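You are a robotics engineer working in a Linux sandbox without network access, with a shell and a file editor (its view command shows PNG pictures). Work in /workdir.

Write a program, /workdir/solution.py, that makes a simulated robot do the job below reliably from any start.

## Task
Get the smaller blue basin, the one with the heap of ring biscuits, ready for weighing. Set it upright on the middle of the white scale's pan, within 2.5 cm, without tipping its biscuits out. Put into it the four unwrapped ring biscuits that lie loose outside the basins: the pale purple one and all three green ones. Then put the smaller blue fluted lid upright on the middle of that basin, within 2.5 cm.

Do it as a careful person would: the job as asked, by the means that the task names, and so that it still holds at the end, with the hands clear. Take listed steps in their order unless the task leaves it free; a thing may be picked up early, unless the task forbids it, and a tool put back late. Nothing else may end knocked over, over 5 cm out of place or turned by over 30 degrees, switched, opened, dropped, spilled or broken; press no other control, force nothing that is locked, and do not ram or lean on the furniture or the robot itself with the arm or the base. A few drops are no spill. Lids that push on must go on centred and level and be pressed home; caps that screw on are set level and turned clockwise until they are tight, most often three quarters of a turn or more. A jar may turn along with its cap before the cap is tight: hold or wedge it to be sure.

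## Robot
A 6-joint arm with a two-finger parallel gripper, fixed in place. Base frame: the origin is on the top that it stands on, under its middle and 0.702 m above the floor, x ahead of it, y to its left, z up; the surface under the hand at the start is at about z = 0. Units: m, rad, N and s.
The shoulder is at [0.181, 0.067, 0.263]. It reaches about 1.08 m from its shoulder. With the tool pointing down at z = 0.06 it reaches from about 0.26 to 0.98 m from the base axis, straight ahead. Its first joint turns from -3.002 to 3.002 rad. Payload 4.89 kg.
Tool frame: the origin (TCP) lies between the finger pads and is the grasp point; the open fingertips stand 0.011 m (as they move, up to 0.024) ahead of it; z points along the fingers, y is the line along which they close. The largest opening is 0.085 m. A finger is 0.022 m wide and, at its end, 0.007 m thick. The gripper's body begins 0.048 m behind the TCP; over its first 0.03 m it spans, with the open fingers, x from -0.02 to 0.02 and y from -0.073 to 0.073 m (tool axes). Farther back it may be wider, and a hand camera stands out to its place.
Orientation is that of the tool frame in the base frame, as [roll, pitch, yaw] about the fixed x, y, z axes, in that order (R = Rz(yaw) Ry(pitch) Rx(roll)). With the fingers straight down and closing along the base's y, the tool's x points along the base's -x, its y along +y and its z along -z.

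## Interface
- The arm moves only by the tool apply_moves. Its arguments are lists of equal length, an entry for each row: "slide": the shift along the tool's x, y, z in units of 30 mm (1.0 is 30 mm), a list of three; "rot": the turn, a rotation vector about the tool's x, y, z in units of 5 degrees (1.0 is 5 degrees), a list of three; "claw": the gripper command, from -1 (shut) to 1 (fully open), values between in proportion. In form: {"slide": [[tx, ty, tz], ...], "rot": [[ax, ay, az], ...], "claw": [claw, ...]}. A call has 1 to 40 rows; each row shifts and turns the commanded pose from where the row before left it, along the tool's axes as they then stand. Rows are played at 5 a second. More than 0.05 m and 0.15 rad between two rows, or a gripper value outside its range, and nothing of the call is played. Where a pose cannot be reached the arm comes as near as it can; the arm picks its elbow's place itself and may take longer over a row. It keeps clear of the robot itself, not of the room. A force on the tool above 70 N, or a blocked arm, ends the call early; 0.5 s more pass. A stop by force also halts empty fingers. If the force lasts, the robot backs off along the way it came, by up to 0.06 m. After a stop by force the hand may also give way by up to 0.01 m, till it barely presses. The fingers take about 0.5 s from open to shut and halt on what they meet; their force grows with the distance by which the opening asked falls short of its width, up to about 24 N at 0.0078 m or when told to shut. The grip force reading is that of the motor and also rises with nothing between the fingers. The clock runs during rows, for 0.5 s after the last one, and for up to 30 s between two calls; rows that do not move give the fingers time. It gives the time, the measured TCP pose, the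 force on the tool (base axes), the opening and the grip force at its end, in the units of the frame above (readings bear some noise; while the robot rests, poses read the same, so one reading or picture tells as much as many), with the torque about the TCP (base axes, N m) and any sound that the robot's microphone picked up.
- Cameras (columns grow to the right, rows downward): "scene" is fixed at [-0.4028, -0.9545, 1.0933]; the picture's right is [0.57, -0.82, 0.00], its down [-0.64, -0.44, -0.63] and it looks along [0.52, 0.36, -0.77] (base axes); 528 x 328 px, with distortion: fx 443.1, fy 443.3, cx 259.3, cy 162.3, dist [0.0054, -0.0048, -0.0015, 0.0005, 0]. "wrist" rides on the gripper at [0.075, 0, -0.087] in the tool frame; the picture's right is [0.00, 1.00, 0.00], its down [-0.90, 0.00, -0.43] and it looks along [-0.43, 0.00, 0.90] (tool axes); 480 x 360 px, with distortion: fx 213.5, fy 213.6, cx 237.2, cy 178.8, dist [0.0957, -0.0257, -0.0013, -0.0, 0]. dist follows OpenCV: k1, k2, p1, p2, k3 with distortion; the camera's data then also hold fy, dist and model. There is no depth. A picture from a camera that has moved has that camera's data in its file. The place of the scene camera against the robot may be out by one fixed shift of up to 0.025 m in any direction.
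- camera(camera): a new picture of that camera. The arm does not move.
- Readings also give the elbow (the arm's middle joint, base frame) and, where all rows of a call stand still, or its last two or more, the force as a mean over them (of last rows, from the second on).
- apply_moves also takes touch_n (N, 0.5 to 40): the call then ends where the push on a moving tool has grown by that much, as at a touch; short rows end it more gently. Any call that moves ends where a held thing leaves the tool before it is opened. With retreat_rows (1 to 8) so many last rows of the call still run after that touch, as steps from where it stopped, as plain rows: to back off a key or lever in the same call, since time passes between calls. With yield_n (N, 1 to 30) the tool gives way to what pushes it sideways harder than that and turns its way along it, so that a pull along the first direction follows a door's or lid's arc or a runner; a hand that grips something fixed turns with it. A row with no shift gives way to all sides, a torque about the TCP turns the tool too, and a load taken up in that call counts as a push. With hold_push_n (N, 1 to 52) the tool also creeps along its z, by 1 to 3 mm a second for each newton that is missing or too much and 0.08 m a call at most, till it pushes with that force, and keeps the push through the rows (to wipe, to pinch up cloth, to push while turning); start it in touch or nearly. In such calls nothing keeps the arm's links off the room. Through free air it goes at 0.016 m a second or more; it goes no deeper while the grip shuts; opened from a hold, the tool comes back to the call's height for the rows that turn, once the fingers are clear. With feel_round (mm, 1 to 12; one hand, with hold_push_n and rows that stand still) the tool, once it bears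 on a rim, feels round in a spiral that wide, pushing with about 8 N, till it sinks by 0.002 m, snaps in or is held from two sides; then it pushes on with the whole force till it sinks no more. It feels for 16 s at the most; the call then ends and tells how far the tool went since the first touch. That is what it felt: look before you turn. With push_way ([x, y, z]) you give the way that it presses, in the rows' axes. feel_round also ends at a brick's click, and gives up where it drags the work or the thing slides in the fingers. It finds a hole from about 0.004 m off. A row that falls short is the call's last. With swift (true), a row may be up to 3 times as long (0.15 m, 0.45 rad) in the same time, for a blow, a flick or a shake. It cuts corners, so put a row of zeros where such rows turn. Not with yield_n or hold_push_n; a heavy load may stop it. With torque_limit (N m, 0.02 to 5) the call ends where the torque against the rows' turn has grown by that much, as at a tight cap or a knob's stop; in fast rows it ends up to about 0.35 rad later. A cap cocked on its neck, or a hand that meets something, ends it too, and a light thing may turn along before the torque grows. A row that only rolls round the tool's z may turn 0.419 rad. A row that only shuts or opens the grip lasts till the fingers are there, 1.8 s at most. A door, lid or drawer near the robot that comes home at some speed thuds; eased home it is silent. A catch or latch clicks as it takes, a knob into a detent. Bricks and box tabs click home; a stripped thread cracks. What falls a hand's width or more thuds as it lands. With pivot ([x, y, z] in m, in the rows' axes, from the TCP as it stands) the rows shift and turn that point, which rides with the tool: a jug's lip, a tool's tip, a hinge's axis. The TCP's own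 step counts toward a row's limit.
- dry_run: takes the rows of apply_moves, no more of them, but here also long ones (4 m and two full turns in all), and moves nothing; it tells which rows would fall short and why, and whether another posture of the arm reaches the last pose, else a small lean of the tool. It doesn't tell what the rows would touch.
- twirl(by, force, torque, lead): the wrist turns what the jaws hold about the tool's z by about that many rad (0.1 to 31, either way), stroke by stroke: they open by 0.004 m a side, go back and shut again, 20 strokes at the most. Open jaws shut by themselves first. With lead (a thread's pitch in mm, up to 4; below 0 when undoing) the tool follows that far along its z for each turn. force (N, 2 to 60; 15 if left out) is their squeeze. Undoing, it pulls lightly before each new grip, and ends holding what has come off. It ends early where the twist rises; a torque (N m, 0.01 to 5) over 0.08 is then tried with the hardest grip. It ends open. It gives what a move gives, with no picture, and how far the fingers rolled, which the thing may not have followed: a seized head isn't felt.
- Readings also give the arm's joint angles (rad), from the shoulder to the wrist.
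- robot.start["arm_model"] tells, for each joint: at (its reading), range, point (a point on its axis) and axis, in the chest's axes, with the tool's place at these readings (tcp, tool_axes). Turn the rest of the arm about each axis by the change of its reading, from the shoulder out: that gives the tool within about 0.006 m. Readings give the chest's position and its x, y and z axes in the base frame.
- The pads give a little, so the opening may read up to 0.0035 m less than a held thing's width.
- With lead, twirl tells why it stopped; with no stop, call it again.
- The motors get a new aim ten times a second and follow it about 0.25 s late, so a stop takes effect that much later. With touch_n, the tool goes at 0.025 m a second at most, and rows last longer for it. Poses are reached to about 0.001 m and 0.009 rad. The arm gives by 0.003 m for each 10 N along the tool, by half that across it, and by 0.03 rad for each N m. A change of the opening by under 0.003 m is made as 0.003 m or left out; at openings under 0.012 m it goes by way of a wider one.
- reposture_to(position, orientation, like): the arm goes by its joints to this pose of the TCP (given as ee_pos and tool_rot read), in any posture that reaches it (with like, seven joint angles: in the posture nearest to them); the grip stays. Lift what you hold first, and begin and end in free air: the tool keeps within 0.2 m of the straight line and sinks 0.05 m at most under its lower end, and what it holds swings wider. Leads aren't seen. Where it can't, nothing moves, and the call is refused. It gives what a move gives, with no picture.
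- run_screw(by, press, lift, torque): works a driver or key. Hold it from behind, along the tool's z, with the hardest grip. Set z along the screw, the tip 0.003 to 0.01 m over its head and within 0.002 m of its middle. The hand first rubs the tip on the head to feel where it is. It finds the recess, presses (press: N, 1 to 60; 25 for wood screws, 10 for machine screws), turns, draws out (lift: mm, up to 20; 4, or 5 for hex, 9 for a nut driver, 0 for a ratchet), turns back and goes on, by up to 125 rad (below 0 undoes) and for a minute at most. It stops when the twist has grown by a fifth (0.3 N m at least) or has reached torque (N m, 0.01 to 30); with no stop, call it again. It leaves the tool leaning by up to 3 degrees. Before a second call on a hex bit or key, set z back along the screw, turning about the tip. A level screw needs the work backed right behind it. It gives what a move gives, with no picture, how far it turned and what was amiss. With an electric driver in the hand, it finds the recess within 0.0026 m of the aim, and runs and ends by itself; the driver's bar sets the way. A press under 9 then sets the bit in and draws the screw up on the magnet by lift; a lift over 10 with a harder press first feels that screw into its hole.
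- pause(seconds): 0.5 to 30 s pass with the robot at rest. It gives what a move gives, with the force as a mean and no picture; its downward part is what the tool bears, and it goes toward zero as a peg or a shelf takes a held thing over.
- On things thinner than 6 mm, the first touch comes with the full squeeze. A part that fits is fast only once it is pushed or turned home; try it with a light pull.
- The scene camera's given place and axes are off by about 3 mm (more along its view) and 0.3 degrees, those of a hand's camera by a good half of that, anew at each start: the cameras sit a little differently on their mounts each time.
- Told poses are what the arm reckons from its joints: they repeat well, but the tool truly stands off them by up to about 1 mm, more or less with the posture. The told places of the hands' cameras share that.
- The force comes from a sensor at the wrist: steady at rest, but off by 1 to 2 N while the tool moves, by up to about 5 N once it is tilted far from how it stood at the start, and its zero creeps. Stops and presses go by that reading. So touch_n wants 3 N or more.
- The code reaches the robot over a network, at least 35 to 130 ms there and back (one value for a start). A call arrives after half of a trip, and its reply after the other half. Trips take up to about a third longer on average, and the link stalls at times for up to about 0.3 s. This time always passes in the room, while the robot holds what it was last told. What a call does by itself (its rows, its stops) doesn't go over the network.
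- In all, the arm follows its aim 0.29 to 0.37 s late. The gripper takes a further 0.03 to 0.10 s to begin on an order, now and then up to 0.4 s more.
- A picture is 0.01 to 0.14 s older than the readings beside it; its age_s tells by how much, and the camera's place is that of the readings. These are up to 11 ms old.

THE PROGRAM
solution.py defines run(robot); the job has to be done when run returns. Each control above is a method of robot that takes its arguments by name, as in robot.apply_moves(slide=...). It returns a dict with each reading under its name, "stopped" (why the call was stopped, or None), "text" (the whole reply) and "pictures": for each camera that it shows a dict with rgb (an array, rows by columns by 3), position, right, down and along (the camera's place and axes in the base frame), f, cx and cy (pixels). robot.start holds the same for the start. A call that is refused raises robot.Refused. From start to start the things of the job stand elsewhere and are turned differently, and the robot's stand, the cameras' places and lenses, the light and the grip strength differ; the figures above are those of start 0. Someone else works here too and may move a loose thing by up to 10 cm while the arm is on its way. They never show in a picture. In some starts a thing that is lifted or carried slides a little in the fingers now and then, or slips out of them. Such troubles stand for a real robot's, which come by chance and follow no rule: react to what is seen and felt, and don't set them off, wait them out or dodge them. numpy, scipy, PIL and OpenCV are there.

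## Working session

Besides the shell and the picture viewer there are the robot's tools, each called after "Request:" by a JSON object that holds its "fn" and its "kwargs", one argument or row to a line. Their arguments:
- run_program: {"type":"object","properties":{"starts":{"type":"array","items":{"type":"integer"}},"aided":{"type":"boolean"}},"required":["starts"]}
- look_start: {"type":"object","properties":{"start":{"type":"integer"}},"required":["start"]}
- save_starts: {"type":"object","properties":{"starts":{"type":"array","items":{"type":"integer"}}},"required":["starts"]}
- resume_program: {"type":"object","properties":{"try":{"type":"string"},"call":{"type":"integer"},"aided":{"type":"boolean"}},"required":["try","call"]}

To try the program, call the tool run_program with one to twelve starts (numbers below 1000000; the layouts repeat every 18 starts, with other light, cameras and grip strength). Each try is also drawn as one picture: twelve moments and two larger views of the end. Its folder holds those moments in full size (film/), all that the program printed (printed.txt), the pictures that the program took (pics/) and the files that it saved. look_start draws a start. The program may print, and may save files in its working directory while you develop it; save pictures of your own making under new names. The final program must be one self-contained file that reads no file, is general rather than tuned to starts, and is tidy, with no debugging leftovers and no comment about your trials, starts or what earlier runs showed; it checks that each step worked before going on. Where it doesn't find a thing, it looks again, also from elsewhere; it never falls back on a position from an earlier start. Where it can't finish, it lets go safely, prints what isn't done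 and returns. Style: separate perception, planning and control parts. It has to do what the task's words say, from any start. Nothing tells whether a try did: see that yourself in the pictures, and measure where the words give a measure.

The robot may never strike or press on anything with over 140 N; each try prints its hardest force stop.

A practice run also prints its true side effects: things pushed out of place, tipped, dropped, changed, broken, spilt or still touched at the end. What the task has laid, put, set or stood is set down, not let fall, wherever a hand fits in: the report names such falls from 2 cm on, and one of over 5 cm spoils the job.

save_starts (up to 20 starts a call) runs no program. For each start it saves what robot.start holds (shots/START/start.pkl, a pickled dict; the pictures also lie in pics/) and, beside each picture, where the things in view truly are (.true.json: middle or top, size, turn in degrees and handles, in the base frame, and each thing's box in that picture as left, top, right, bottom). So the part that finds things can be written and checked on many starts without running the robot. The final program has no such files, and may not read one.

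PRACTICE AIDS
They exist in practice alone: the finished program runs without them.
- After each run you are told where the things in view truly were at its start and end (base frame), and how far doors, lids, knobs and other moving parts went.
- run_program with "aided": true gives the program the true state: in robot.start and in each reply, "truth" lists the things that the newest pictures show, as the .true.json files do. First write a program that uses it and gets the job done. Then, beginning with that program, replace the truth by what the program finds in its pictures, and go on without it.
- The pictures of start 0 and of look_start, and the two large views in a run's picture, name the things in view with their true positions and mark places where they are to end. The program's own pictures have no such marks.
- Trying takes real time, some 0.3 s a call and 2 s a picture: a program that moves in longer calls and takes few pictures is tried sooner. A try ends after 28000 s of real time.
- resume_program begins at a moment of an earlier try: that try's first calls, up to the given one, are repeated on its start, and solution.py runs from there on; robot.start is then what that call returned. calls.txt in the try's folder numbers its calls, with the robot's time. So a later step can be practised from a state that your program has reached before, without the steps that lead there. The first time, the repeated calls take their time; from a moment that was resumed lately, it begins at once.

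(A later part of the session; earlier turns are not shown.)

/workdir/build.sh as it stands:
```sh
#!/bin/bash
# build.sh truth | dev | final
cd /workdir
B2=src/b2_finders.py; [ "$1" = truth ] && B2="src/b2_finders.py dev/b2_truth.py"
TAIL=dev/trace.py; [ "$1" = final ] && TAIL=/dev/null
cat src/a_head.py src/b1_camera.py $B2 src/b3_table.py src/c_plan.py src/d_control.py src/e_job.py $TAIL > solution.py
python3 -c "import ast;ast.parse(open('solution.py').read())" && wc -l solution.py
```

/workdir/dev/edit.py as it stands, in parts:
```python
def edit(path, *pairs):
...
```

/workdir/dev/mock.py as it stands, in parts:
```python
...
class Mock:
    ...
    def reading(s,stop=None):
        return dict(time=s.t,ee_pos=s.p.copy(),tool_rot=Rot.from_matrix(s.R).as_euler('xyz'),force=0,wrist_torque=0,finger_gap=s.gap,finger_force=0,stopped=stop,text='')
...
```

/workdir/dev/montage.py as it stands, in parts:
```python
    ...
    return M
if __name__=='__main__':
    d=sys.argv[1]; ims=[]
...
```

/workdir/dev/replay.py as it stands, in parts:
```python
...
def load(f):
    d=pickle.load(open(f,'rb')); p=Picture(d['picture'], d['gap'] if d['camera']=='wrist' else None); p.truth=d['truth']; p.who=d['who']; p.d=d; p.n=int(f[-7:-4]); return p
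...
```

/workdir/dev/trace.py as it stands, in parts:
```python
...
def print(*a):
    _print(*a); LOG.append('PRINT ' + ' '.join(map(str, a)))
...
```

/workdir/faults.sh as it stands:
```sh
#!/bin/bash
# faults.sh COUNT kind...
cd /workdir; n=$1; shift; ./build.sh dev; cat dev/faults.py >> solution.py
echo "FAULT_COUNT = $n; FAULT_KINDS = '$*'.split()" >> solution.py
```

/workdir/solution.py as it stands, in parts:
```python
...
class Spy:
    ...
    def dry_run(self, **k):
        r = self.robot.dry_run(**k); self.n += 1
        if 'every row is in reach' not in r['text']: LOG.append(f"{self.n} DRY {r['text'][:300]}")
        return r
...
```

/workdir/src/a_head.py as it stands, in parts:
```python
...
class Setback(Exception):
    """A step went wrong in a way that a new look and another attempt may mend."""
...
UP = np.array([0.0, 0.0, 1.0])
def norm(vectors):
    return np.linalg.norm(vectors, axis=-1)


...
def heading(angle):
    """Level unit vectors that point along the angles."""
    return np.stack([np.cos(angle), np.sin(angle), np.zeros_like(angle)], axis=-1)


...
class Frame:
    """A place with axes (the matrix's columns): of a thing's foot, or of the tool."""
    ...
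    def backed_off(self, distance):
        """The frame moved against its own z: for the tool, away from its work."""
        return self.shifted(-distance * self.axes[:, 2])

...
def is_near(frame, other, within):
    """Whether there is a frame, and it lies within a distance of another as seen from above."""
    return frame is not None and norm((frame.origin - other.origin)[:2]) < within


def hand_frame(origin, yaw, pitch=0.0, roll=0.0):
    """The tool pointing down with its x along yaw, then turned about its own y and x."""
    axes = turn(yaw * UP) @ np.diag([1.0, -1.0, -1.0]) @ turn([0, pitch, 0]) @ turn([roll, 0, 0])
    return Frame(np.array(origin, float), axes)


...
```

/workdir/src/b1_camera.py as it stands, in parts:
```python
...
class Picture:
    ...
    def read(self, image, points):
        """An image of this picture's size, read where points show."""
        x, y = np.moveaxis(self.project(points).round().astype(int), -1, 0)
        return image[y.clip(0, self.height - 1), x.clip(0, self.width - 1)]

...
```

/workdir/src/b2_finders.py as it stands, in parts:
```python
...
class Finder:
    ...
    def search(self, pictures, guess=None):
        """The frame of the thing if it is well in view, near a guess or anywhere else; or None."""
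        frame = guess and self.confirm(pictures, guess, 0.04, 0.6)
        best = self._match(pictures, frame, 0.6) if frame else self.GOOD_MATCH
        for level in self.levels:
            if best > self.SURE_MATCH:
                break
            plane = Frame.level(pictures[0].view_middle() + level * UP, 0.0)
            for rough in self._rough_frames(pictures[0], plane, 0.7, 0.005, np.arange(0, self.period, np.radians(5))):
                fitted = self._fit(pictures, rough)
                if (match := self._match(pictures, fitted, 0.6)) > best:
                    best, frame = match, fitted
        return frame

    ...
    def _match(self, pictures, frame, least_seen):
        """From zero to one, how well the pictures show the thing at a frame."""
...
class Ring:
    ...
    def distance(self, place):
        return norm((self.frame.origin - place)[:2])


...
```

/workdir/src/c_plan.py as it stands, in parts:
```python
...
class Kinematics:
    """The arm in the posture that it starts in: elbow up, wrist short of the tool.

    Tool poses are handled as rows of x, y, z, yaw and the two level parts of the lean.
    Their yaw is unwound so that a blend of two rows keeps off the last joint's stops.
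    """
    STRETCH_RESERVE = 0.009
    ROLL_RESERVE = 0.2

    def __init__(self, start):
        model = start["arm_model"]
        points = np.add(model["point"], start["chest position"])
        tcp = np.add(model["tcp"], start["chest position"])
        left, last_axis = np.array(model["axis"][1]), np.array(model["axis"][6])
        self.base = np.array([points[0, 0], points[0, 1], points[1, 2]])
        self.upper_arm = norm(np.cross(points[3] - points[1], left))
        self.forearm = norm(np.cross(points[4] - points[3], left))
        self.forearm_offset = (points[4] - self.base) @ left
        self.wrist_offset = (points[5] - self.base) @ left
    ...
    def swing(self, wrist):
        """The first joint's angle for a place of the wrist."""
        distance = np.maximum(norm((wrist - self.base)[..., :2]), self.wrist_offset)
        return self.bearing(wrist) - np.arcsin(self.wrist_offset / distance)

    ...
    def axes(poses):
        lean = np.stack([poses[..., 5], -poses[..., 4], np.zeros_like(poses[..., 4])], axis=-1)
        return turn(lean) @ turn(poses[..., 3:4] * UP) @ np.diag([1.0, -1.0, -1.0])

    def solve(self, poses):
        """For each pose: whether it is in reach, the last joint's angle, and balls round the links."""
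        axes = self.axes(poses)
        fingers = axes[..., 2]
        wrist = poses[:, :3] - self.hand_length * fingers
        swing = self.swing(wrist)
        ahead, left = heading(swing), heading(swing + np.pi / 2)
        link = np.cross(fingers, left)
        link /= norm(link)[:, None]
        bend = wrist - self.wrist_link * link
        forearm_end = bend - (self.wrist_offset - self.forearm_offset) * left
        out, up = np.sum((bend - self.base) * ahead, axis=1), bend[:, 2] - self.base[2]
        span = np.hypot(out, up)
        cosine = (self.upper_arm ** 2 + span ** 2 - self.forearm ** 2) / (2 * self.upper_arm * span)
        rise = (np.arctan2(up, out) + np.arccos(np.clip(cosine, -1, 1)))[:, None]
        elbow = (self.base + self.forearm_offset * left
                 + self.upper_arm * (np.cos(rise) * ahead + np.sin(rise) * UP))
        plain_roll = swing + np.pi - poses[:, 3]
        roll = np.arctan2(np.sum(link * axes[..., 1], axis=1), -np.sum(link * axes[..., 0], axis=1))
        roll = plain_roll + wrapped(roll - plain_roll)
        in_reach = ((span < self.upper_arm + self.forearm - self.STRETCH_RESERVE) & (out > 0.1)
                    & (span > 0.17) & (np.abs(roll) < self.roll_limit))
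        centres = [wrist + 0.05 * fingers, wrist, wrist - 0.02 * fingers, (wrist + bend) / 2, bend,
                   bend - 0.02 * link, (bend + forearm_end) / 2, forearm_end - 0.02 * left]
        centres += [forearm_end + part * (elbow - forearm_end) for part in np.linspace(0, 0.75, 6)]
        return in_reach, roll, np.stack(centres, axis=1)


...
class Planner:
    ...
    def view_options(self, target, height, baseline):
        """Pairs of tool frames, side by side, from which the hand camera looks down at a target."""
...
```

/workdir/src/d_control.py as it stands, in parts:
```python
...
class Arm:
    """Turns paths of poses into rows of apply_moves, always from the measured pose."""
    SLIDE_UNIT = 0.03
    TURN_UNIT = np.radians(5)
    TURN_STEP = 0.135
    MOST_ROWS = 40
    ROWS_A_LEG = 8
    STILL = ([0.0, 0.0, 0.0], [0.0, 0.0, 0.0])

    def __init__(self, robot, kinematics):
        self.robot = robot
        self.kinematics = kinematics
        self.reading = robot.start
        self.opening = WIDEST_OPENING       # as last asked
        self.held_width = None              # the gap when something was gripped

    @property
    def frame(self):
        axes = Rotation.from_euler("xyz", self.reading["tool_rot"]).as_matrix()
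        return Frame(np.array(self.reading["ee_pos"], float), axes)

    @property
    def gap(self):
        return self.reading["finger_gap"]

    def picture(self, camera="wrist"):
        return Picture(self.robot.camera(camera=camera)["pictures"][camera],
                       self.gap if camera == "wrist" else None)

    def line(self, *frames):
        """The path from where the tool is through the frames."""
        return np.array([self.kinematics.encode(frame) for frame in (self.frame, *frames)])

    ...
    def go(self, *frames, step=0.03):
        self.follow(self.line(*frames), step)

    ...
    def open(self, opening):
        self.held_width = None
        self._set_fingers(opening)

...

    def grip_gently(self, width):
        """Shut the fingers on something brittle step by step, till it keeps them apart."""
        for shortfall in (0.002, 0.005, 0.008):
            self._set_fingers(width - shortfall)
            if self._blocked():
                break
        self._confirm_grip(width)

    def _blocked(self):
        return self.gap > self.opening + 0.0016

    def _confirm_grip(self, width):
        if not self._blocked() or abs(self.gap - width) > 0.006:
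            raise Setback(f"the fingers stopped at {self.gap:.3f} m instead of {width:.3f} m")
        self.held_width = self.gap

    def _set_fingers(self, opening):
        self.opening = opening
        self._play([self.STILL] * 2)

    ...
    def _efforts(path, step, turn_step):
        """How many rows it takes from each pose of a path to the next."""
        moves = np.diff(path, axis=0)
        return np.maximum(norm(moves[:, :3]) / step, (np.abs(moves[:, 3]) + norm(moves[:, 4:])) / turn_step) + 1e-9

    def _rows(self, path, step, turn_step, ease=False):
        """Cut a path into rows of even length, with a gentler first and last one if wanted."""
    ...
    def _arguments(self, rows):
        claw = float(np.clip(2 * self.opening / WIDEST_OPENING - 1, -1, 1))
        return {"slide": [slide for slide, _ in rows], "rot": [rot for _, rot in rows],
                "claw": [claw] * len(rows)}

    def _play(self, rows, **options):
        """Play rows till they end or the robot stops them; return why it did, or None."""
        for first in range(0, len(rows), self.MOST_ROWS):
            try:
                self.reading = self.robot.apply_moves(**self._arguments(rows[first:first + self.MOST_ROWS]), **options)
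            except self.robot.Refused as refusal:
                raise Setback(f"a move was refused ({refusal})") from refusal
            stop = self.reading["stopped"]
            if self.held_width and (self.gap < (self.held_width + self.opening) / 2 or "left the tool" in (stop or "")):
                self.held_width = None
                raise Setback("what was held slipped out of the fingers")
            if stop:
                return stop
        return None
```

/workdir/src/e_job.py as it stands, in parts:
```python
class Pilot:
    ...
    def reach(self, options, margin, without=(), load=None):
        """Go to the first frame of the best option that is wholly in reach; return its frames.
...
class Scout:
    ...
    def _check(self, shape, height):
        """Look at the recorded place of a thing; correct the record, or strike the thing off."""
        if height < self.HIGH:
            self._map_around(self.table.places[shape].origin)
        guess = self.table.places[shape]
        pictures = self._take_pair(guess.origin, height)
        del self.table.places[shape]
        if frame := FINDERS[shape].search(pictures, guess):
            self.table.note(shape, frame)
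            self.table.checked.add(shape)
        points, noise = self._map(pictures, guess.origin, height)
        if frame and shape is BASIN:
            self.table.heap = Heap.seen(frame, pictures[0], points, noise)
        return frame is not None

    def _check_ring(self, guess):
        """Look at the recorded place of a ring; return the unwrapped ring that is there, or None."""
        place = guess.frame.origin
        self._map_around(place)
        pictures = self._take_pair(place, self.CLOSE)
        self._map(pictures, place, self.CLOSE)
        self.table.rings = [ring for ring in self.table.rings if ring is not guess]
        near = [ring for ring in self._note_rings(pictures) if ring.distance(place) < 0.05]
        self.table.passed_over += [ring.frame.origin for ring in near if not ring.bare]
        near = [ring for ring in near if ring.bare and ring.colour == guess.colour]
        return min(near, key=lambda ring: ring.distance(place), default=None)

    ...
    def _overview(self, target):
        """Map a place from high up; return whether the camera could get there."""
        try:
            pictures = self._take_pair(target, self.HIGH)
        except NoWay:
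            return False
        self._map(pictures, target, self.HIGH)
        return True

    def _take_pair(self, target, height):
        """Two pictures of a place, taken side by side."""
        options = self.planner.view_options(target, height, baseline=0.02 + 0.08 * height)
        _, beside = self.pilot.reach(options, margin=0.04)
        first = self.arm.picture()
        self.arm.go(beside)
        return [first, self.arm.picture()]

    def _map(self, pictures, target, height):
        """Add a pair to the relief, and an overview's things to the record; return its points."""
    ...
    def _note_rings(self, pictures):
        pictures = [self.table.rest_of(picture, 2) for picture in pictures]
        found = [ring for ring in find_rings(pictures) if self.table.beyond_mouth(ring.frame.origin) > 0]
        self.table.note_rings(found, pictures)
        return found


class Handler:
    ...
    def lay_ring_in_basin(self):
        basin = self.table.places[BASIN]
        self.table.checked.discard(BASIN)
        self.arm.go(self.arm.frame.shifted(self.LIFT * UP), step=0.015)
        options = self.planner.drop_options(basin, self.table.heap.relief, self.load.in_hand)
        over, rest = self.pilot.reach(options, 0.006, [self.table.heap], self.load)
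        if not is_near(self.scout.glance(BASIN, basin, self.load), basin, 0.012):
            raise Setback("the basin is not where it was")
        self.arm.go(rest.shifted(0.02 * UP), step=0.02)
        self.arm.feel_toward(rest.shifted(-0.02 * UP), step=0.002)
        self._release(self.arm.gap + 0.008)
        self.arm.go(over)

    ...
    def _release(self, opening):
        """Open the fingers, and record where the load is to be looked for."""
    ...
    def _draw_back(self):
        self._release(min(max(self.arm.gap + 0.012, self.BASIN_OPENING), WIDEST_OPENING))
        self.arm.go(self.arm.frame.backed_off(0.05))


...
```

```bash
cd /workdir; grep -h ' DRY ' runs/01[3-6]_*/log.txt | sed -E 's/^[0-9]+ DRY //' | sed -E 's/[0-9]+(\.[0-9]+)?/N/g' | cut -c1-260 | sort | uniq -c | sort -rn | head -12; grep -h ' DRY ' runs/016_start53/log.txt | head -5; python3 - <<'E'
import pickle
s=pickle.load(open('/workdir/shots/0/start.pkl','rb'))
print(s['arm_model']); print(s['text'][:1500] if 'text' in s else s.keys())
E
```

```text
    219 would fall short: row N, N, N, N, N, N (row N: the arm would meet the robot's body; short by N m and N rad; no clear posture reaches the last pose from here)
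    178 would fall short: row N, N, N, N, N (row N: the arm would meet the robot's body; short by N m and N rad; no clear posture reaches the last pose from here)
    155 would fall short: row N, N, N, N (row N: the arm would meet the robot's body; short by N m and N rad; no clear posture reaches the last pose from here)
    130 would fall short: row N, N, N, N, N, N, N (row N: the arm would meet the robot's body; short by N m and N rad; no clear posture reaches the last pose from here; it does with the tool turned by [-N, -N, N] rad about the base axes)
     79 would fall short: row N, N (row N: the arm would meet the robot's body; short by N m and N rad; no clear posture reaches the last pose from here; it does with the tool turned by [-N, N, N] rad about the base axes)
     73 would fall short: row N, N, N, N, N, N (row N: the arm would meet the robot's body; short by N m and N rad; no clear posture reaches the last pose from here; it does with the tool turned by [N, -N, N] rad about the base axes)
     64 would fall short: row N, N, N, N, N (row N: the arm would meet the robot's body; short by N m and N rad; no clear posture reaches the last pose from here; it does with the tool turned by [-N, N, N] rad about the base axes)
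     60 would fall short: row N, N, N, N, N, N (row N: the arm would meet the robot's body; short by N m and N rad; no clear posture reaches the last pose from here; it does with the tool turned by [-N, -N, -N] rad about the base axes)
     60 would fall short: row N, N, N, N (row N: the arm would meet the robot's body; short by N m and N rad; no clear posture reaches the last pose from here; it does with the tool turned by [N, N, N] rad about the base axes)
     58 would fall short: row N, N, N, N, N, N (row N: the arm would meet the robot's body; short by N m and N rad; no clear posture reaches the last pose from here; it does with the tool turned by [-N, -N, N] rad about the base axes)
     51 would fall short: row N, N, N, N, N, N, N (row N: the arm would meet the robot's body; short by N m and N rad; no clear posture reaches the last pose from here)
     51 would fall short: row N, N, N, N, N (row N: the arm would meet the robot's body; short by N m and N rad; no clear posture reaches the last pose from here; it does with the tool turned by [N, N, N] rad about the base axes)
134 DRY would fall short: row 6 (row 6: the arm would meet the robot's body; short by 0.022 m and 0.0 rad; no clear posture reaches the last pose from here; it does with the tool turned by [0.087, 0.244, 0.035] rad about the base axes)
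135 DRY would fall short: row 6 (row 6: the arm would meet the robot's body; short by 0.022 m and 0.0 rad; no clear posture reaches the last pose from here; it does with the tool turned by [0.087, 0.244, 0.035] rad about the base axes)
136 DRY would fall short: row 6 (row 6: the arm would meet the robot's body; short by 0.025 m and 0.017 rad; another posture of the arm reaches the last pose)
137 DRY would fall short: row 6 (row 6: the arm would meet the robot's body; short by 0.03 m and 0.017 rad; another posture of the arm reaches the last pose)
138 DRY would fall short: row 6, 7 (row 6: the arm would meet the robot's body; short by 0.028 m and 0.017 rad; no clear posture reaches the last pose from here; it does with the tool turned by [0.192, 0.175, 0.035] rad about the base axes)
{'at': [-1.06395, 0.14364, 0.0, 1.69838, 1.84185, 1.57115, -1.06395], 'range': [[-2.96706, 2.96706], [-1.65806, 1.95477], [0.0, 0.0], [0.03491, 2.86234], [-1.15192, 4.76475], [-2.96706, 2.96706], [-3.05433, 3.05433]], 'point': [[0.06, 0.0, 0.0], [0.1806, 0.067, 0.0], [0.1806, 0.067, 0.0], [0.0956, -0.0498, 0.4207], [0.279, -0.38, 0.3156], [0.39, -0.3183, 0.3156], [0.4386, -0.4057, 0.2156]], 'axis': [[0.0, 0.0, 1.0], [0.8742, 0.4855, 0.0], [0.0, 0.0, 0.0], [0.8742, 0.4855, 0.0], [-0.8742, -0.4855, 0.0], [-0.4855, 0.8742, 0.0001], [-0.0003, -0.0001, -1.0]], 'slides': [False, False, False, False, False, False, False], 'tcp': [0.4385, -0.4057, 0.0736], 'tool_axes': [[-1.0, -0.0001, 0.0003], [-0.0001, 1.0, -0.0001], [-0.0003, -0.0001, -1.0]]}
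time: 0.0
ee_pos: [0.4386, -0.4058, 0.3364]
tool_rot: [-3.142, 0.0, 3.141]
force: [0.0, 0.0, 0.0]
wrist_torque: [0.0, 0.0, 0.0]
finger_gap: 0.0853
finger_force: 0.0
joint angles: [-1.065, 0.143, 0.0, 1.698, 1.841, 1.571, -1.065]
elbow: [0.096, -0.05, 0.684]
chest position: [0.0, 0.0, 0.2628]
chest axes: [[1.0, 0.0, 0.0], [0.0, 1.0, 0.0], [0.0, 0.0, 1.0]]
```

```bash
cd /workdir; cat > dev/exp_dry.py <<'E'

import pickle
def run(robot):
    kin = Kinematics(robot.start); arm = Arm(robot, kin); rng = np.random.default_rng(int(np.asarray(robot.start['pictures']['wrist']['rgb']).sum()))
    out = []
    while len(out) < 700:
        place = np.array([rng.uniform(-0.3, 0.8), rng.uniform(-1.0, 0.35), rng.uniform(0.01, 0.3)])
        frame = hand_frame(place, rng.uniform(0, 6.283), rng.uniform(-0.65, 0.65), rng.choice([0, 0, 1]) * rng.uniform(-0.62, 0.62))
        path = arm.line(Frame(np.array([*place[:2], 0.33]), frame.axes), frame)
        dense = np.vstack([np.linspace(a, b, 12) for a, b in zip(path[:-1], path[1:])])
        if not kin.solve(dense)[0].all(): continue
        along = np.concatenate([[0], np.cumsum(arm._efforts(path, 0.06, 0.3))])
        rows = arm._rows(path, 0.06, 0.3)
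        marks = np.linspace(0, along[-1], len(rows) + 1)
        poses = np.column_stack([np.interp(marks, along, c) for c in path.T])
        try: text = robot.dry_run(**arm._arguments(rows))['text']
        except robot.Refused as e: text = 'refused ' + str(e)
        out.append((poses, text))
    pickle.dump((robot.start['arm_model'], robot.start['chest position'], out), open('dry.pkl', 'wb'))
    print(sum('every row' in t for _, t in out), 'of', len(out))
E
cat src/a_head.py src/b1_camera.py src/c_plan.py src/d_control.py dev/exp_dry.py > solution.py; python3 -c "import ast;ast.parse(open('solution.py').read())"
```

```text
(no output)
```

Request:
{"fn": "run_program", "kwargs": {
  "starts": [53,15],
  "aided": true
}}

```text
start 53: the program ran to its end; ended at 28 s after 700 calls; force stops 0; side effects: none; picture: runs/017_start53/film.png
truly, at the start (base frame, m): small serving basin middle [0.414, -0.442, 0.034], turned 135.0 degrees; scale pan top [0.195, -0.836, 0.043], turned 16.0 degrees; ring biscuit middle [0.526, -0.502, 0.007], turned 136.0 degrees; ring biscuit middle [0.687, -0.593, 0.008], turned 130.0 degrees; ring biscuit middle [0.004, -0.689, 0.014], turned 103.0 degrees; ring biscuit middle [0.472, -0.569, 0.008], turned -54.0 degrees; small fluted lid middle [0.371, -0.766, 0.028], turned 132.0 degrees; ring biscuit middle [0.412, -0.465, 0.03], turned 149.0 degrees; ring biscuit middle [0.384, -0.439, 0.026], turned -145.0 degrees; ring biscuit middle [0.455, -0.439, 0.025], turned 81.0 degrees; ring biscuit middle [0.352, -0.462, 0.019], turned -38.0 degrees; ring biscuit middle [0.43, -0.45, 0.017], turned -118.0 degrees; ring biscuit middle [0.396, -0.488, 0.011], turned -28.0 degrees; ring biscuit middle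 [0.37, -0.448, 0.011], turned 32.0 degrees; ring biscuit middle [0.404, -0.433, 0.011], turned -74.0 degrees; ring biscuit middle [0.464, -0.424, 0.011], turned 129.0 degrees
truly, at the end (base frame, m): small serving basin middle [0.414, -0.442, 0.034], turned 135.0 degrees; scale pan top [0.195, -0.836, 0.043], turned 16.0 degrees; ring biscuit middle [0.526, -0.502, 0.007], turned 136.0 degrees; ring biscuit middle [0.687, -0.593, 0.008], turned 130.0 degrees; ring biscuit middle [0.004, -0.689, 0.014], turned 103.0 degrees; ring biscuit middle [0.472, -0.569, 0.008], turned -54.0 degrees; small fluted lid middle [0.371, -0.766, 0.028], turned 132.0 degrees; ring biscuit middle [0.412, -0.465, 0.03], turned 149.0 degrees; ring biscuit middle [0.384, -0.439, 0.026], turned -145.0 degrees; ring biscuit middle [0.455, -0.439, 0.025], turned 81.0 degrees; ring biscuit middle [0.352, -0.462, 0.019], turned -38.0 degrees; ring biscuit middle [0.43, -0.45, 0.017], turned -118.0 degrees; ring biscuit middle [0.396, -0.488, 0.011], turned -28.0 degrees; ring biscuit middle [0.37, -0.448, 0.011], turned 32.0 degrees; ring biscuit middle [0.404, -0.433, 0.011], turned -74.0 degrees; ring biscuit middle [0.464, -0.424, 0.011], turned 129.0 degrees
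534 of 700

start 15: the program ran to its end; ended at 50 s after 700 calls; force stops 0; side effects: none; picture: runs/017_start15/film.png
truly, at the start (base frame, m): small serving basin middle [0.343, -0.371, 0.034], turned 135.0 degrees; scale pan top [0.124, -0.765, 0.043], turned 16.0 degrees; ring biscuit middle [0.434, -0.45, 0.007], turned 165.0 degrees; ring biscuit middle [0.631, -0.441, 0.008], turned 122.0 degrees; ring biscuit middle [0.103, -0.338, 0.014], turned 128.0 degrees; ring biscuit middle [0.448, -0.24, 0.008], turned -54.0 degrees; small fluted lid middle [0.3, -0.695, 0.028], turned 132.0 degrees; rubber scrap middle [0.129, -0.602, 0.008], turned 135.0 degrees; ring biscuit middle [0.281, -0.392, 0.019], turned -38.0 degrees; crumpled film bag middle [0.06, -0.389, 0.008], its own corners [[0.051, -0.322, 0.008], [-0.004, -0.366, 0.009], [0.066, -0.452, 0.007], [0.12, -0.408, 0.007]], 100% lying open; ring biscuit middle [0.341, -0.394, 0.03], turned 149.0 degrees; ring biscuit middle [0.313, -0.369, 0.026], turned -145.0 degrees; ring biscuit middle [0.325, -0.417, 0.011], turned -28.0 degrees; ring biscuit middle [0.3, -0.377, 0.011], turned 32.0 degrees; four-ring packet middle [0.371, -0.587, 0.012], turned 128.0 degrees; ring biscuit middle [0.359, -0.38, 0.017], turned -118.0 degrees
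truly, at the end (base frame, m): small serving basin middle [0.343, -0.371, 0.034], turned 135.0 degrees; scale pan top [0.124, -0.765, 0.043], turned 16.0 degrees; ring biscuit middle [0.434, -0.45, 0.007], turned 165.0 degrees; ring biscuit middle [0.631, -0.441, 0.008], turned 122.0 degrees; ring biscuit middle [0.103, -0.338, 0.014], turned 128.0 degrees; ring biscuit middle [0.448, -0.24, 0.008], turned -54.0 degrees; small fluted lid middle [0.3, -0.695, 0.028], turned 132.0 degrees; rubber scrap middle [0.129, -0.602, 0.008], turned 135.0 degrees; ring biscuit middle [0.281, -0.392, 0.019], turned -38.0 degrees; crumpled film bag middle [0.06, -0.389, 0.008], its own corners [[0.051, -0.322, 0.008], [-0.004, -0.366, 0.009], [0.066, -0.452, 0.007], [0.12, -0.408, 0.007]], 100% lying open; ring biscuit middle [0.341, -0.394, 0.03], turned 149.0 degrees; ring biscuit middle [0.313, -0.369, 0.026], turned -145.0 degrees; ring biscuit middle [0.325, -0.417, 0.011], turned -28.0 degrees; ring biscuit middle [0.3, -0.377, 0.011], turned 32.0 degrees; four-ring packet middle [0.371, -0.587, 0.012], turned 128.0 degrees; ring biscuit middle [0.359, -0.38, 0.017], turned -118.0 degrees
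527 of 700
```

```bash
cd /workdir; cat > dev/dry_fit.py <<'E'
import pickle,re,sys
exec(open('/workdir/src/a_head.py').read()); exec(open('/workdir/src/c_plan.py').read())
S=[];why=Counter()
for d in ('017_start53','017_start15'):
    model,chest,out=pickle.load(open(f'/workdir/runs/{d}/dry.pkl','rb'))
    kin=Kinematics({'arm_model':model,'chest position':chest})
    for poses,t in out:
        if 'every row' in t: n=len(poses); bad=None
        else:
            m=re.search(r'\(row (\d+): ([^;]*); short by ([\d.]+) m and ([\d.]+) rad',t)
            if not m: why[t[:60]]+=1; continue
            n=int(m[1]); why[m[2]]+=1; bad=(m[2],float(m[3]),float(m[4]))
        ok,roll,links=kin.solve(poses); ax=kin.axes(poses)
        for k in range(1,min(n+1,len(poses))):
            if k==n and 'body' not in bad[0]: continue
            tool=Frame(poses[k,:3],ax[k])
            S.append(dict(bad=k==n,pose=poses[k],roll=roll[k],links=links[k],tool=tool,short=bad if k==n else None,last=k==n-1 and bad is not None))
if __name__=='__main__':
    print(why,len(S))
    import matplotlib; matplotlib.use('Agg'); import matplotlib.pyplot as plt
    fig,a=plt.subplots(2,3,figsize=(18,11)); a=a.ravel()
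    B=np.array([s['bad'] for s in S]); P=np.array([s['pose'] for s in S]); R=np.array([s['roll'] for s in S]); Lk=np.array([s['links'] for s in S])
    fing=np.array([s['tool'].axes[:,2] for s in S]); sw=kin.swing(Lk[:,1])
    out=np.sum(fing*heading(sw),1); left=np.sum(fing*heading(sw+np.pi/2),1)
    fore=Lk[:,-1]-Lk[:,8]; fore/=norm(fore)[:,None]; rel=np.degrees(np.arccos(np.sum(fore*fing,1)))
    for k,(x,y,t) in enumerate([(P[:,0],P[:,1],'xy'),(norm(P[:,:2]-kin.base[:2]),P[:,2],'r z'),(R,out,'roll out'),(R,left,'roll left'),(R,rel,'roll forearm angle'),(out,left,'out left')]):
        a[k].scatter(x[~B],y[~B],s=2,c='g'); a[k].scatter(x[B],y[B],s=12,c='r'); a[k].set_title(t)
    plt.tight_layout(); plt.savefig('/tmp/dry.png',dpi=70)
E
python3 dev/dry_fit.py
```

```text
Counter({"the arm would meet the robot's body": 339}) 16072Traceback (most recent call last):
  File "/workdir/dev/dry_fit.py", line 20, in <module>
    import matplotlib; matplotlib.use('Agg'); import matplotlib.pyplot as plt
    ^^^^^^^^^^^^^^^^^
ModuleNotFoundError: No module named 'matplotlib'
```

```bash
cd /workdir; python3 - <<'E'
s=open('dev/dry_fit.py').read()
s=s.replace("    import matplotlib; matplotlib.use('Agg'); import matplotlib.pyplot as plt\n    fig,a=plt.subplots(2,3,figsize=(18,11)); a=a.ravel()\n","    ims=[]\n")
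s=s.replace("        a[k].scatter(x[~B],y[~B],s=2,c='g'); a[k].scatter(x[B],y[B],s=12,c='r'); a[k].set_title(t)\n    plt.tight_layout(); plt.savefig('/tmp/dry.png',dpi=70)\n",
"""        im=np.full((400,440,3),255,np.uint8); X=(20+400*(x-x.min())/np.ptp(x)).astype(int); Y=(390-360*(y-y.min())/np.ptp(y)).astype(int)
        for i in np.argsort(B): cv2.circle(im,(int(X[i]),int(Y[i])),2 if B[i] else 1,(0,0,255) if B[i] else (0,190,0),-1)
        cv2.putText(im,f'{t} x[{x.min():.2f},{x.max():.2f}] y[{y.min():.2f},{y.max():.2f}]',(3,16),0,0.45,(0,0,0)); ims.append(im)
    cv2.imwrite('/tmp/dry.png',np.vstack([np.hstack(ims[:3]),np.hstack(ims[3:])]))
""")
open('dev/dry_fit.py','w').write(s)
E
python3 dev/dry_fit.py
```

```text
Counter({"the arm would meet the robot's body": 339}) 16072
```

View /tmp/dry.png

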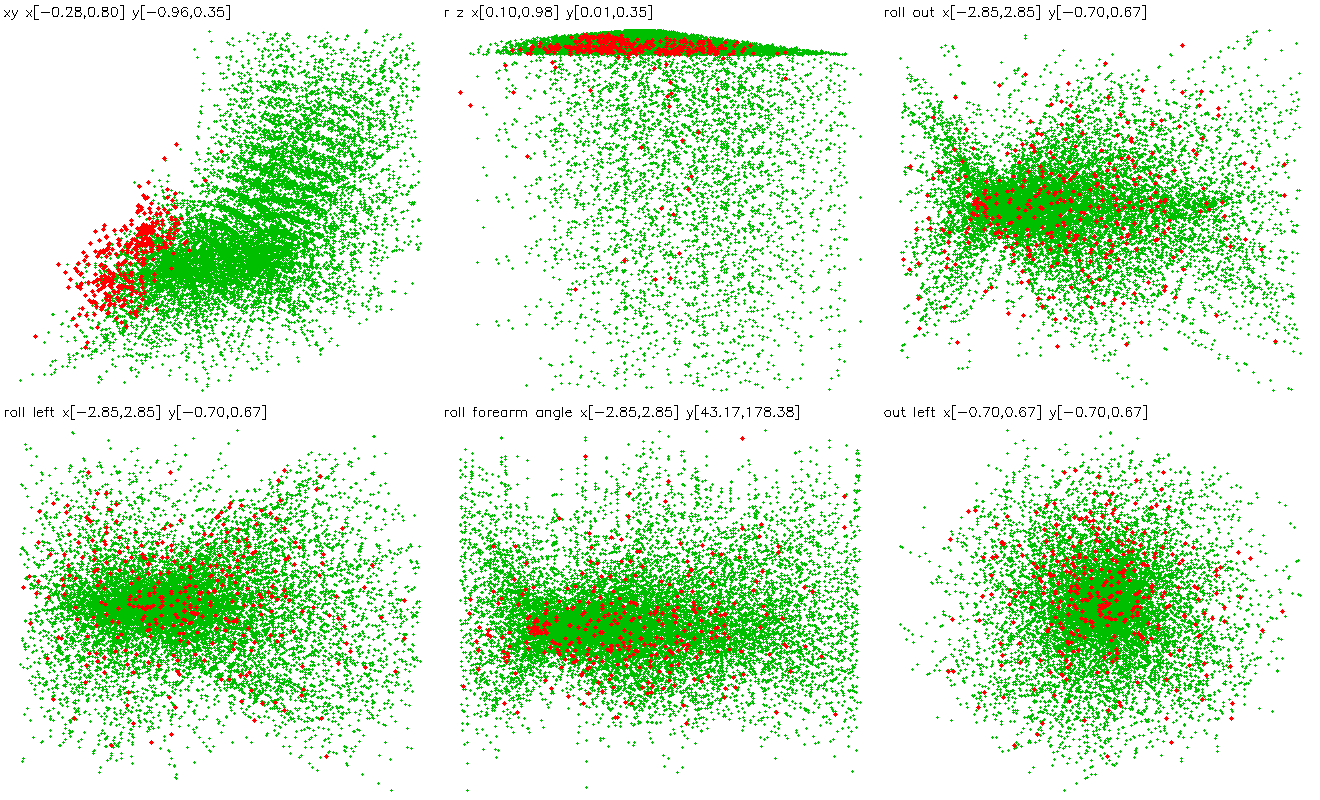

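```bash
cd /workdir; python3 - <<'E'
s=open('dev/dry_fit.py').read()
a=s.index("    for k,(x,y,t) in"); b=s.index("\n",a)
s=s[:a]+"""    el=Lk[:,8]+(Lk[:,-1]-Lk[:,8])/0.75; rise=np.arctan2(el[:,2]-kin.base[2],np.sum((el-kin.base)*heading(sw),1))
    M=(sw<-1.4); print('bad outside',(B&~M).sum()); 
    D=dict(sw=sw,rise=rise,B=B,el=el,P=P,Lk=Lk); pickle.dump(D,open('/tmp/D.pkl','wb'))
    B=B[M]
    for k,(x,y,t) in enumerate([(x[M],y[M],t) for x,y,t in [(sw,rise,'swing rise'),(el[:,0],el[:,1],'elbow xy'),(Lk[:,1,0],Lk[:,1,1],'wrist xy'),(sw,P[:,2],'swing z'),(sw,R,'swing roll'),(el[:,0],el[:,2],'elbow x z')]]):"""+s[b:]
open('dev/dry_fit.py','w').write(s)
E
python3 dev/dry_fit.py
```

```text
Counter({"the arm would meet the robot's body": 339}) 16072
bad outside 2
```

View /tmp/dry.png

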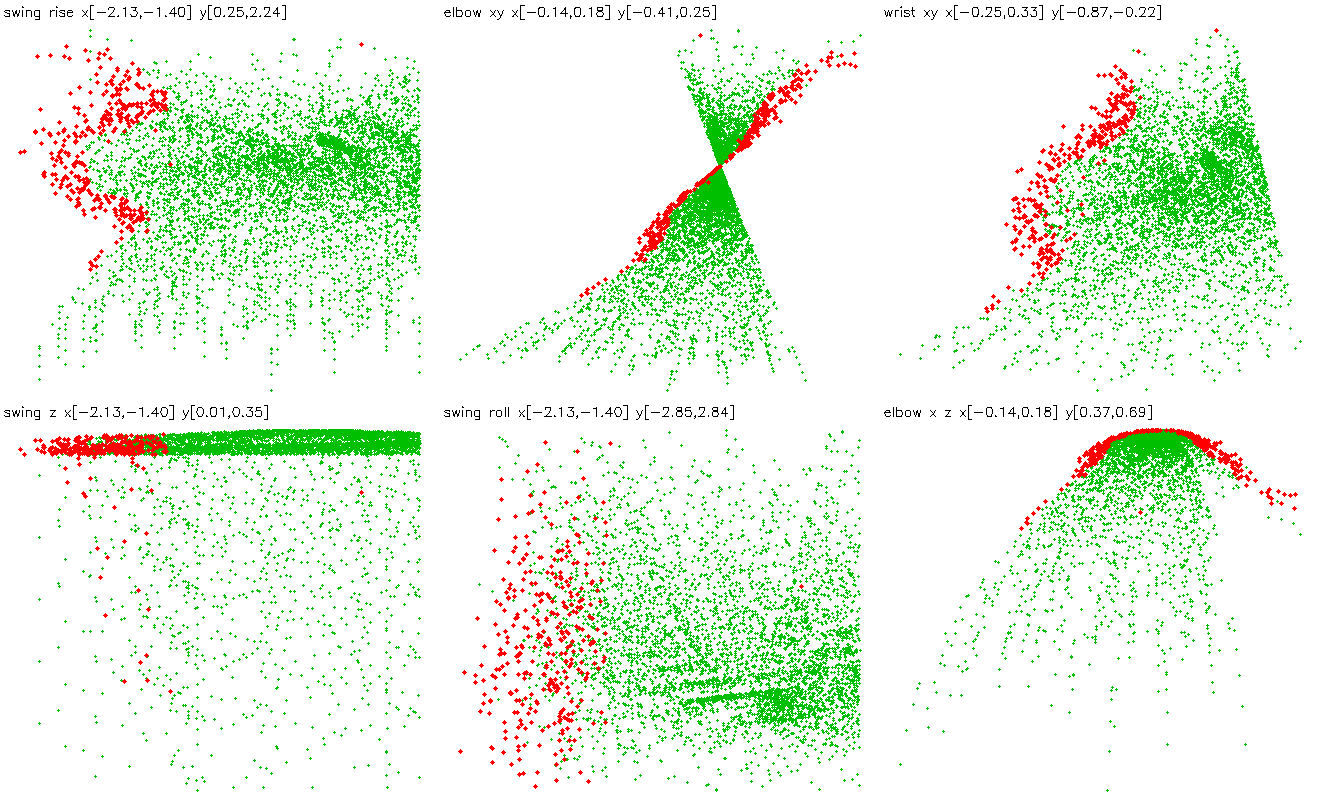

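```bash
cd /workdir; python3 - <<'E'
import pickle,numpy as np
D=pickle.load(open('/tmp/D.pkl','rb')); sw,rise,B=D['sw'],D['rise'],D['B']
for lo in np.arange(0.2,2.3,0.05):
    m=(rise>=lo)&(rise<lo+0.05)
    g=np.sort(sw[m&~B])[:3]; r=np.sort(sw[m&B])[::-1][:3]
    print(f'{lo+0.025:.3f} ok {np.round(g,3)} bad {np.round(r,3)}')
print(D['P'][B&(sw>-1.8)].round(2),sw[B&(sw>-1.8)],rise[B&(sw>-1.8)])
E
```

```text
0.225 ok [-1.67] bad []
0.275 ok [-0.927] bad []
0.325 ok [-2.094 -1.67  -1.556] bad []
0.375 ok [-2.094 -2.047 -2.013] bad []
0.425 ok [-2.094 -2.058 -1.792] bad []
0.475 ok [-2.094 -2.094 -2.058] bad []
0.525 ok [-2.058 -2.058 -2.047] bad []
0.575 ok [-2.058 -2.057 -2.047] bad []
0.625 ok [-2.07  -2.057 -2.047] bad []
0.675 ok [-2.057 -2.011 -2.003] bad []
0.725 ok [-2.056 -2.052 -2.031] bad []
0.775 ok [-2.033 -1.976 -1.968] bad []
0.825 ok [-2.022 -2.013 -2.001] bad []
0.875 ok [-1.997 -1.99  -1.988] bad []
0.925 ok [-1.98  -1.967 -1.946] bad [-1.99  -1.997 -2.   ]
0.975 ok [-1.969 -1.961 -1.955] bad [-1.987 -1.992 -2.001]
1.025 ok [-1.952 -1.946 -1.943] bad [-1.98]
1.075 ok [-1.942 -1.931 -1.926] bad [-1.944 -1.953]
1.125 ok [-1.921 -1.912 -1.897] bad [-1.896 -1.898 -1.924]
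1.175 ok [-1.912 -1.901 -1.899] bad [-1.895 -1.903 -1.909]
1.225 ok [-1.898 -1.897 -1.896] bad [-1.899 -1.905 -1.907]
1.275 ok [-1.919 -1.91  -1.899] bad [-1.907 -1.932 -1.934]
1.325 ok [-1.973 -1.967 -1.963] bad [-1.942 -1.943 -1.956]
1.375 ok [-1.997 -1.99  -1.987] bad [-2.004 -2.006 -2.009]
1.425 ok [-2.    -1.983 -1.983] bad [-2.004 -2.008 -2.013]
1.475 ok [-2.003 -2.    -1.996] bad [-1.854 -2.008 -2.011]
1.525 ok [-2.    -1.999 -1.995] bad [-2.015 -2.017 -2.021]
1.575 ok [-2.007 -2.005 -2.003] bad [-2.014 -2.041 -2.045]
1.625 ok [-2.002 -1.999 -1.996] bad [-1.967 -2.026 -2.028]
1.675 ok [-1.981 -1.974 -1.973] bad [-1.882 -1.939 -1.955]
1.725 ok [-1.917 -1.915 -1.912] bad [-1.915 -1.923 -1.925]
1.775 ok [-1.879 -1.868 -1.866] bad [-1.873 -1.885 -1.892]
1.825 ok [-1.86  -1.859 -1.855] bad [-1.861 -1.864 -1.867]
1.875 ok [-1.869 -1.848 -1.843] bad [-1.863 -1.864 -1.865]
1.925 ok [-1.867 -1.86  -1.855] bad [-1.872 -1.878 -1.886]
1.975 ok [-2.001 -1.893 -1.877] bad [-1.913 -1.93  -1.93 ]
2.025 ok [-1.903 -1.896 -1.886] bad [-1.911 -1.912 -1.933]
2.075 ok [-1.884 -1.881 -1.862] bad [-1.924 -1.964 -1.986]
2.125 ok [-2.001 -1.804 -1.705] bad [-1.969 -1.975 -1.983]
2.175 ok [-1.969 -1.926 -1.63 ] bad [-1.507 -2.044]
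2.225 ok [-2.001 -2.001 -1.259] bad []
2.275 ok [-1.24  -1.107 -1.102] bad [-1.103 -1.222]
[[ 0.14 -0.07  0.29  2.77 -0.57  0.22]
 [ 0.26 -0.09  0.29  1.19  0.23  0.58]
 [ 0.11 -0.12  0.28  3.58 -0.65  0.12]] [-1.10271332 -1.50683286 -1.22220994] [2.28741939 2.16603081 2.2827583 ]
```

```bash
cd /workdir; cat dev/edit.py; cat > /tmp/e.py <<'E'
import sys; sys.path.insert(0,'/workdir/dev')
from edit import edit
edit('/workdir/src/d_control.py',
 (('    def grip_gently(self, width):','        self.held_width = self.gap\n\n    def _set_fingers'),
 '''    def grip_gently(self, width):
        """Shut the fingers on something brittle, a little farther each time, till it pushes back.

        They make no small changes, so each time they start from a wider opening.
        """
        for shortfall in np.arange(0.001, 0.008, 0.0012):
            self._set_fingers(width - shortfall + 0.005)
            self._set_fingers(width - shortfall)
            if self.squeeze > self.GENTLE_SQUEEZE:
                break
        self._confirm_grip(width)

    def _confirm_grip(self, width):
        if self.squeeze <= self.GENTLE_SQUEEZE or abs(self.gap - width) > 0.006:
            raise Setback(f"the fingers stopped at {self.gap:.3f} m instead of {width:.3f} m")
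'''),
 ('''    STILL = (''','''    GENTLE_SQUEEZE = 5.0    # N
    STILL = ('''),
 ('''    def picture(self, camera''','''    @property
    def squeeze(self):
        return self.reading["finger_force"]

    def picture(self, camera'''),
 ('''            if self.held_width and (self.gap < (self.held_width + self.opening) / 2 or "left the tool" in (stop or "")):
''','''            if self.held_width and (self.gap < self.held_width / 2 or self.squeeze < 0.3 * self.GENTLE_SQUEEZE
                                    or "left the tool" in (stop or "")):
'''))
E
python3 /tmp/e.py; sed -n 78,112p src/d_control.py
```

```text
def edit(path, *pairs):
    s=open(path).read()
    for a,b in pairs:
        if isinstance(a,tuple):
            i=s.index(a[0]); j=s.index(a[1],i) if a[1] else len(s); s=s[:i]+b+s[j:]
        else:
            assert s.count(a)==1,(path,a,s.count(a)); s=s.replace(a,b)
    open(path,'w').write(s)
        self._play(self._rows(self.line(frame), step, 0.05), touch_n=3.0)
        return norm(self.frame.origin - frame.origin)

    def open(self, opening):
        self.held_width = None
        self._set_fingers(opening)

    def grip_firmly(self, width):
        """Shut the fingers on a rigid part, which must turn out to be about this wide."""
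        self._set_fingers(0.0)
        self._confirm_grip(width)

    def grip_gently(self, width):
        """Shut the fingers on something brittle, a little farther each time, till it pushes back.

        They make no small changes, so each time they start from a wider opening.
        """
        for shortfall in np.arange(0.001, 0.008, 0.0012):
            self._set_fingers(width - shortfall + 0.005)
            self._set_fingers(width - shortfall)
            if self.squeeze > self.GENTLE_SQUEEZE:
                break
        self._confirm_grip(width)

    def _confirm_grip(self, width):
        if self.squeeze <= self.GENTLE_SQUEEZE or abs(self.gap - width) > 0.006:
            raise Setback(f"the fingers stopped at {self.gap:.3f} m instead of {width:.3f} m")
        self.held_width = self.gap

    def _set_fingers(self, opening):
        self.opening = opening
        self._play([self.STILL] * 2)

    @staticmethod
    def _efforts(path, step, turn_step):
```

```bash
cd /workdir; cat > /tmp/e.py <<'E'
import sys; sys.path.insert(0,'/workdir/dev')
from edit import edit
edit('/workdir/src/c_plan.py',
 ('''    ROLL_RESERVE = 0.2
''','''    ROLL_RESERVE = 0.2
    MOST_RISE = 2.15        # of the upper arm; past this and the next limit the arm meets the robot's body
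    LEAST_SWING_BY_RISE = ((0.5, 0.75, 1.13, 1.26, 1.4, 1.62, 1.8), (-2.09, -2.04, -1.885, -1.885, -1.99, -1.99, -1.85))
'''),
 ('''        rise = (np.arctan2(up, out) + np.arccos(np.clip(cosine, -1, 1)))[:, None]
        elbow = (self.base + self.forearm_offset * left
                 + self.upper_arm * (np.cos(rise) * ahead + np.sin(rise) * UP))
''','''        rise = np.arctan2(up, out) + np.arccos(np.clip(cosine, -1, 1))
        elbow = (self.base + self.forearm_offset * left
                 + self.upper_arm * (np.cos(rise)[:, None] * ahead + np.sin(rise)[:, None] * UP))
'''),
 ('''                    & (span > 0.17) & (np.abs(roll) < self.roll_limit))
''','''                    & (span > 0.17) & (np.abs(roll) < self.roll_limit)
                    & (rise < self.MOST_RISE) & (swing > np.interp(rise, *self.LEAST_SWING_BY_RISE)))
'''))
edit('/workdir/src/b2_finders.py',
 ('''        """The frame of the thing if it is well in view, near a guess or anywhere else; or None."""
''','''        """The frame of the thing if it is well in view, near a guess or, on a surer match, far from it; or None."""
'''),
 ('''                if (match := self._match(pictures, fitted, 0.6)) > best:
                    best, frame = match, fitted
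''','''                match = self._match(pictures, fitted, 0.6)
                if match > best and (match > self.SURE_MATCH or guess is None or is_near(fitted, guess, 0.15)):
                    best, frame = match, fitted
'''))
edit('/workdir/src/e_job.py',
 ('''        pictures = self._take_pair(guess.origin, height)
        del self.table.places[shape]
        if frame :=''','''        pictures = self._take_pair(guess.origin, height)
        del self.table.places[shape]
        if not pictures:
            return False
        if frame :='''),
 ('''        pictures = self._take_pair(place, self.CLOSE)
        self._map(pictures, place, self.CLOSE)
        self.table.rings = [ring for ring in self.table.rings if ring is not guess]
        near = [ring for ring in self._note_rings(pictures) if ring.distance(place) < 0.05]
''','''        near = []
        if pictures := self._take_pair(place, self.CLOSE):
            self._map(pictures, place, self.CLOSE)
            near = [ring for ring in self._note_rings(pictures) if ring.distance(place) < 0.05]
        self.table.rings = [ring for ring in self.table.rings if ring is not guess]
'''),
 ('''        try:
            pictures = self._take_pair(target, self.HIGH)
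        except NoWay:
            return False
        self._map(pictures, target, self.HIGH)
        return True
''','''        if pictures := self._take_pair(target, self.HIGH):
            self._map(pictures, target, self.HIGH)
        return bool(pictures)
'''),
 ('''        """Two pictures of a place, taken side by side."""
        options = self.planner.view_options(target, height, baseline=0.02 + 0.08 * height)
        _, beside = self.pilot.reach(options, margin=0.04)
''','''        """Two pictures of a place, taken side by side; none if the camera cannot get there."""
        options = self.planner.view_options(target, height, baseline=0.02 + 0.08 * height)
        try:
            _, beside = self.pilot.reach(options, margin=0.04)
        except NoWay:
            return []
'''),
 ('''        self.arm.go(self.arm.frame.backed_off(0.05))
''','''        if self.arm.frame.origin[2] < 0.2:
            self.arm.go(self.arm.frame.backed_off(0.05))
'''),
 ('''step=0.002)
        self._release(self.arm.gap''','''step=0.0012)
        self._release(self.arm.gap'''))
E
python3 /tmp/e.py; ./build.sh dev; cat dev/mock.py; python3 - <<'E'
exec(open('/workdir/dev/dry_fit.py').read().split("if __name__")[0])
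P=np.array([s['pose'] for s in S]); B=np.array([s['bad'] for s in S]); ok=kin.solve(P)[0]
print('bad but allowed',(B&ok).sum(),'good but barred',(~B&~ok).sum(), 'of',B.sum(),(~B).sum())
E
```

```text
1720 solution.py
"""kinematic mock: catches crashes and planning dead ends, no physics"""
import sys, os, pickle, json, copy, numpy as np, time
from scipy.spatial.transform import Rotation as Rot
sys.path.insert(0,'/workdir')
import solution as S
class Refused(Exception): pass
class Mock:
    Refused=Refused
    def __init__(s,k):
        s.start=pickle.load(open(f'/workdir/shots/{k}/start.pkl','rb'))
        s.things=[t for t in json.load(open(f'/workdir/shots/{k}/pics/000_scene.true.json'))['things']]
        s.p=np.array(s.start['ee_pos']); s.R=Rot.from_euler('xyz',s.start['tool_rot']).as_matrix()
        s.gap=.085; s.t=0; s.held=None; s.kin=S.Kinematics(s.start)
    def reading(s,stop=None):
        return dict(time=s.t,ee_pos=s.p.copy(),tool_rot=Rot.from_matrix(s.R).as_euler('xyz'),force=0,wrist_torque=0,finger_gap=s.gap,finger_force=0,stopped=stop,text='')
    def dry_run(s,slide,rot,claw): 
        assert len(slide)<=40
        return dict(text='every row is in reach')
    def apply_moves(s,slide,rot,claw,touch_n=None):
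        assert 1<=len(slide)<=40
        want=(claw[-1]+1)*.0425; stop=None
        for sl,ro in zip(slide,rot):
            assert np.linalg.norm(sl)*.03<=.05 and np.linalg.norm(ro)*np.radians(5)<=.15,(sl,ro)
            d=s.R@np.array(sl)*.03; R2=s.R@Rot.from_rotvec(np.array(ro)*np.radians(5)).as_matrix(); s.t+=.2
            if s.held:
                t=s.held; c=s.p+d+R2@s.R.T@(np.array(t['centre'])-s.p); dz=c[2]-t['centre'][2]
                t['centre']=list(c); t['foot_top_z']=[z+dz for z in t['foot_top_z']]
                M=R2@s.R.T; t['yaw']+=np.degrees(np.arctan2(M[1,0],M[0,0]))
            s.p=s.p+d; s.R=R2
            if touch_n:
                if s.held and s.held['foot_top_z'][0]<={'small serving basin':.043,'small fluted lid':.104}.get(s.held['name'],.06): stop='touch';break
                if not s.held and s.p[2]<.02: stop='touch';break
        s.t+=.6
        if s.held and want>s.gap: s.held=None
        if not s.held:
            if want<s.gap:
                for t in s.things:
                    w={'small serving basin':(.015,.085),'small fluted lid':(.026,.04),'ring biscuit':(t.get('size',[0])[0]-.001,.025)}.get(t['name'])
                    if w and np.linalg.norm(np.array(t['centre'])-s.p)<w[1] and want<w[0]<s.gap+.001: s.held=t; want=w[0]; break
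            s.gap=want
        return s.reading(stop)
    def camera(s,camera):
        p=copy.deepcopy(s.start['pictures'][camera])
        if camera=='wrist':
            R0=Rot.from_euler('xyz',s.start['tool_rot']).as_matrix(); M=s.R@R0.T
            p['position']=s.p+M@(p['position']-s.start['ee_pos'])
            for a in ('right','down','along'): p[a]=M@p[a]
            p['rgb']=np.zeros_like(p['rgb'])
        th=[t for t in s.things if t['name']!='ring biscuit' or t['centre'][2]<.0145 and not any(b['name']=='small serving basin' and 0 for b in s.things)]
        return dict(pictures={camera:p},truth=copy.deepcopy(th))
os.makedirs('/tmp/mock',exist_ok=True); os.chdir('/tmp/mock')
for k in map(int,sys.argv[1:]):
    m=Mock(k); b=[t for t in m.things if t['name']=='small serving basin'][0]
    m.things=[t for t in m.things if t['name']!='ring biscuit' or np.linalg.norm(np.subtract(t['centre'],b['centre'])[:2])>.085]
    S.LOG.clear(); print('start',k); S.run(m); os.replace('log.txt',f'log{k}.txt')
bad but allowed 4 good but barred 311 of 339 15733
```

```bash
cd /workdir; head -1 runs/016_start*/printed.txt; ./faults.sh 3 move_basin move_scale move_ring move_lid slip_ring slip_lid slip_basin
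```

```text
==> runs/016_start30/printed.txt <==
faults ['move_ring', 'slip_lid', 'move_scale']

==> runs/016_start36/printed.txt <==
faults ['slip_ring', 'move_basin', 'move_scale']

==> runs/016_start43/printed.txt <==
faults ['slip_ring', 'move_ring', 'slip_lid']

==> runs/016_start44/printed.txt <==
faults ['slip_ring', 'move_scale', 'move_basin']

==> runs/016_start47/printed.txt <==
faults ['move_basin', 'slip_ring', 'move_ring']

==> runs/016_start53/printed.txt <==
faults ['move_basin', 'move_ring', 'slip_ring']
1720 solution.py
```

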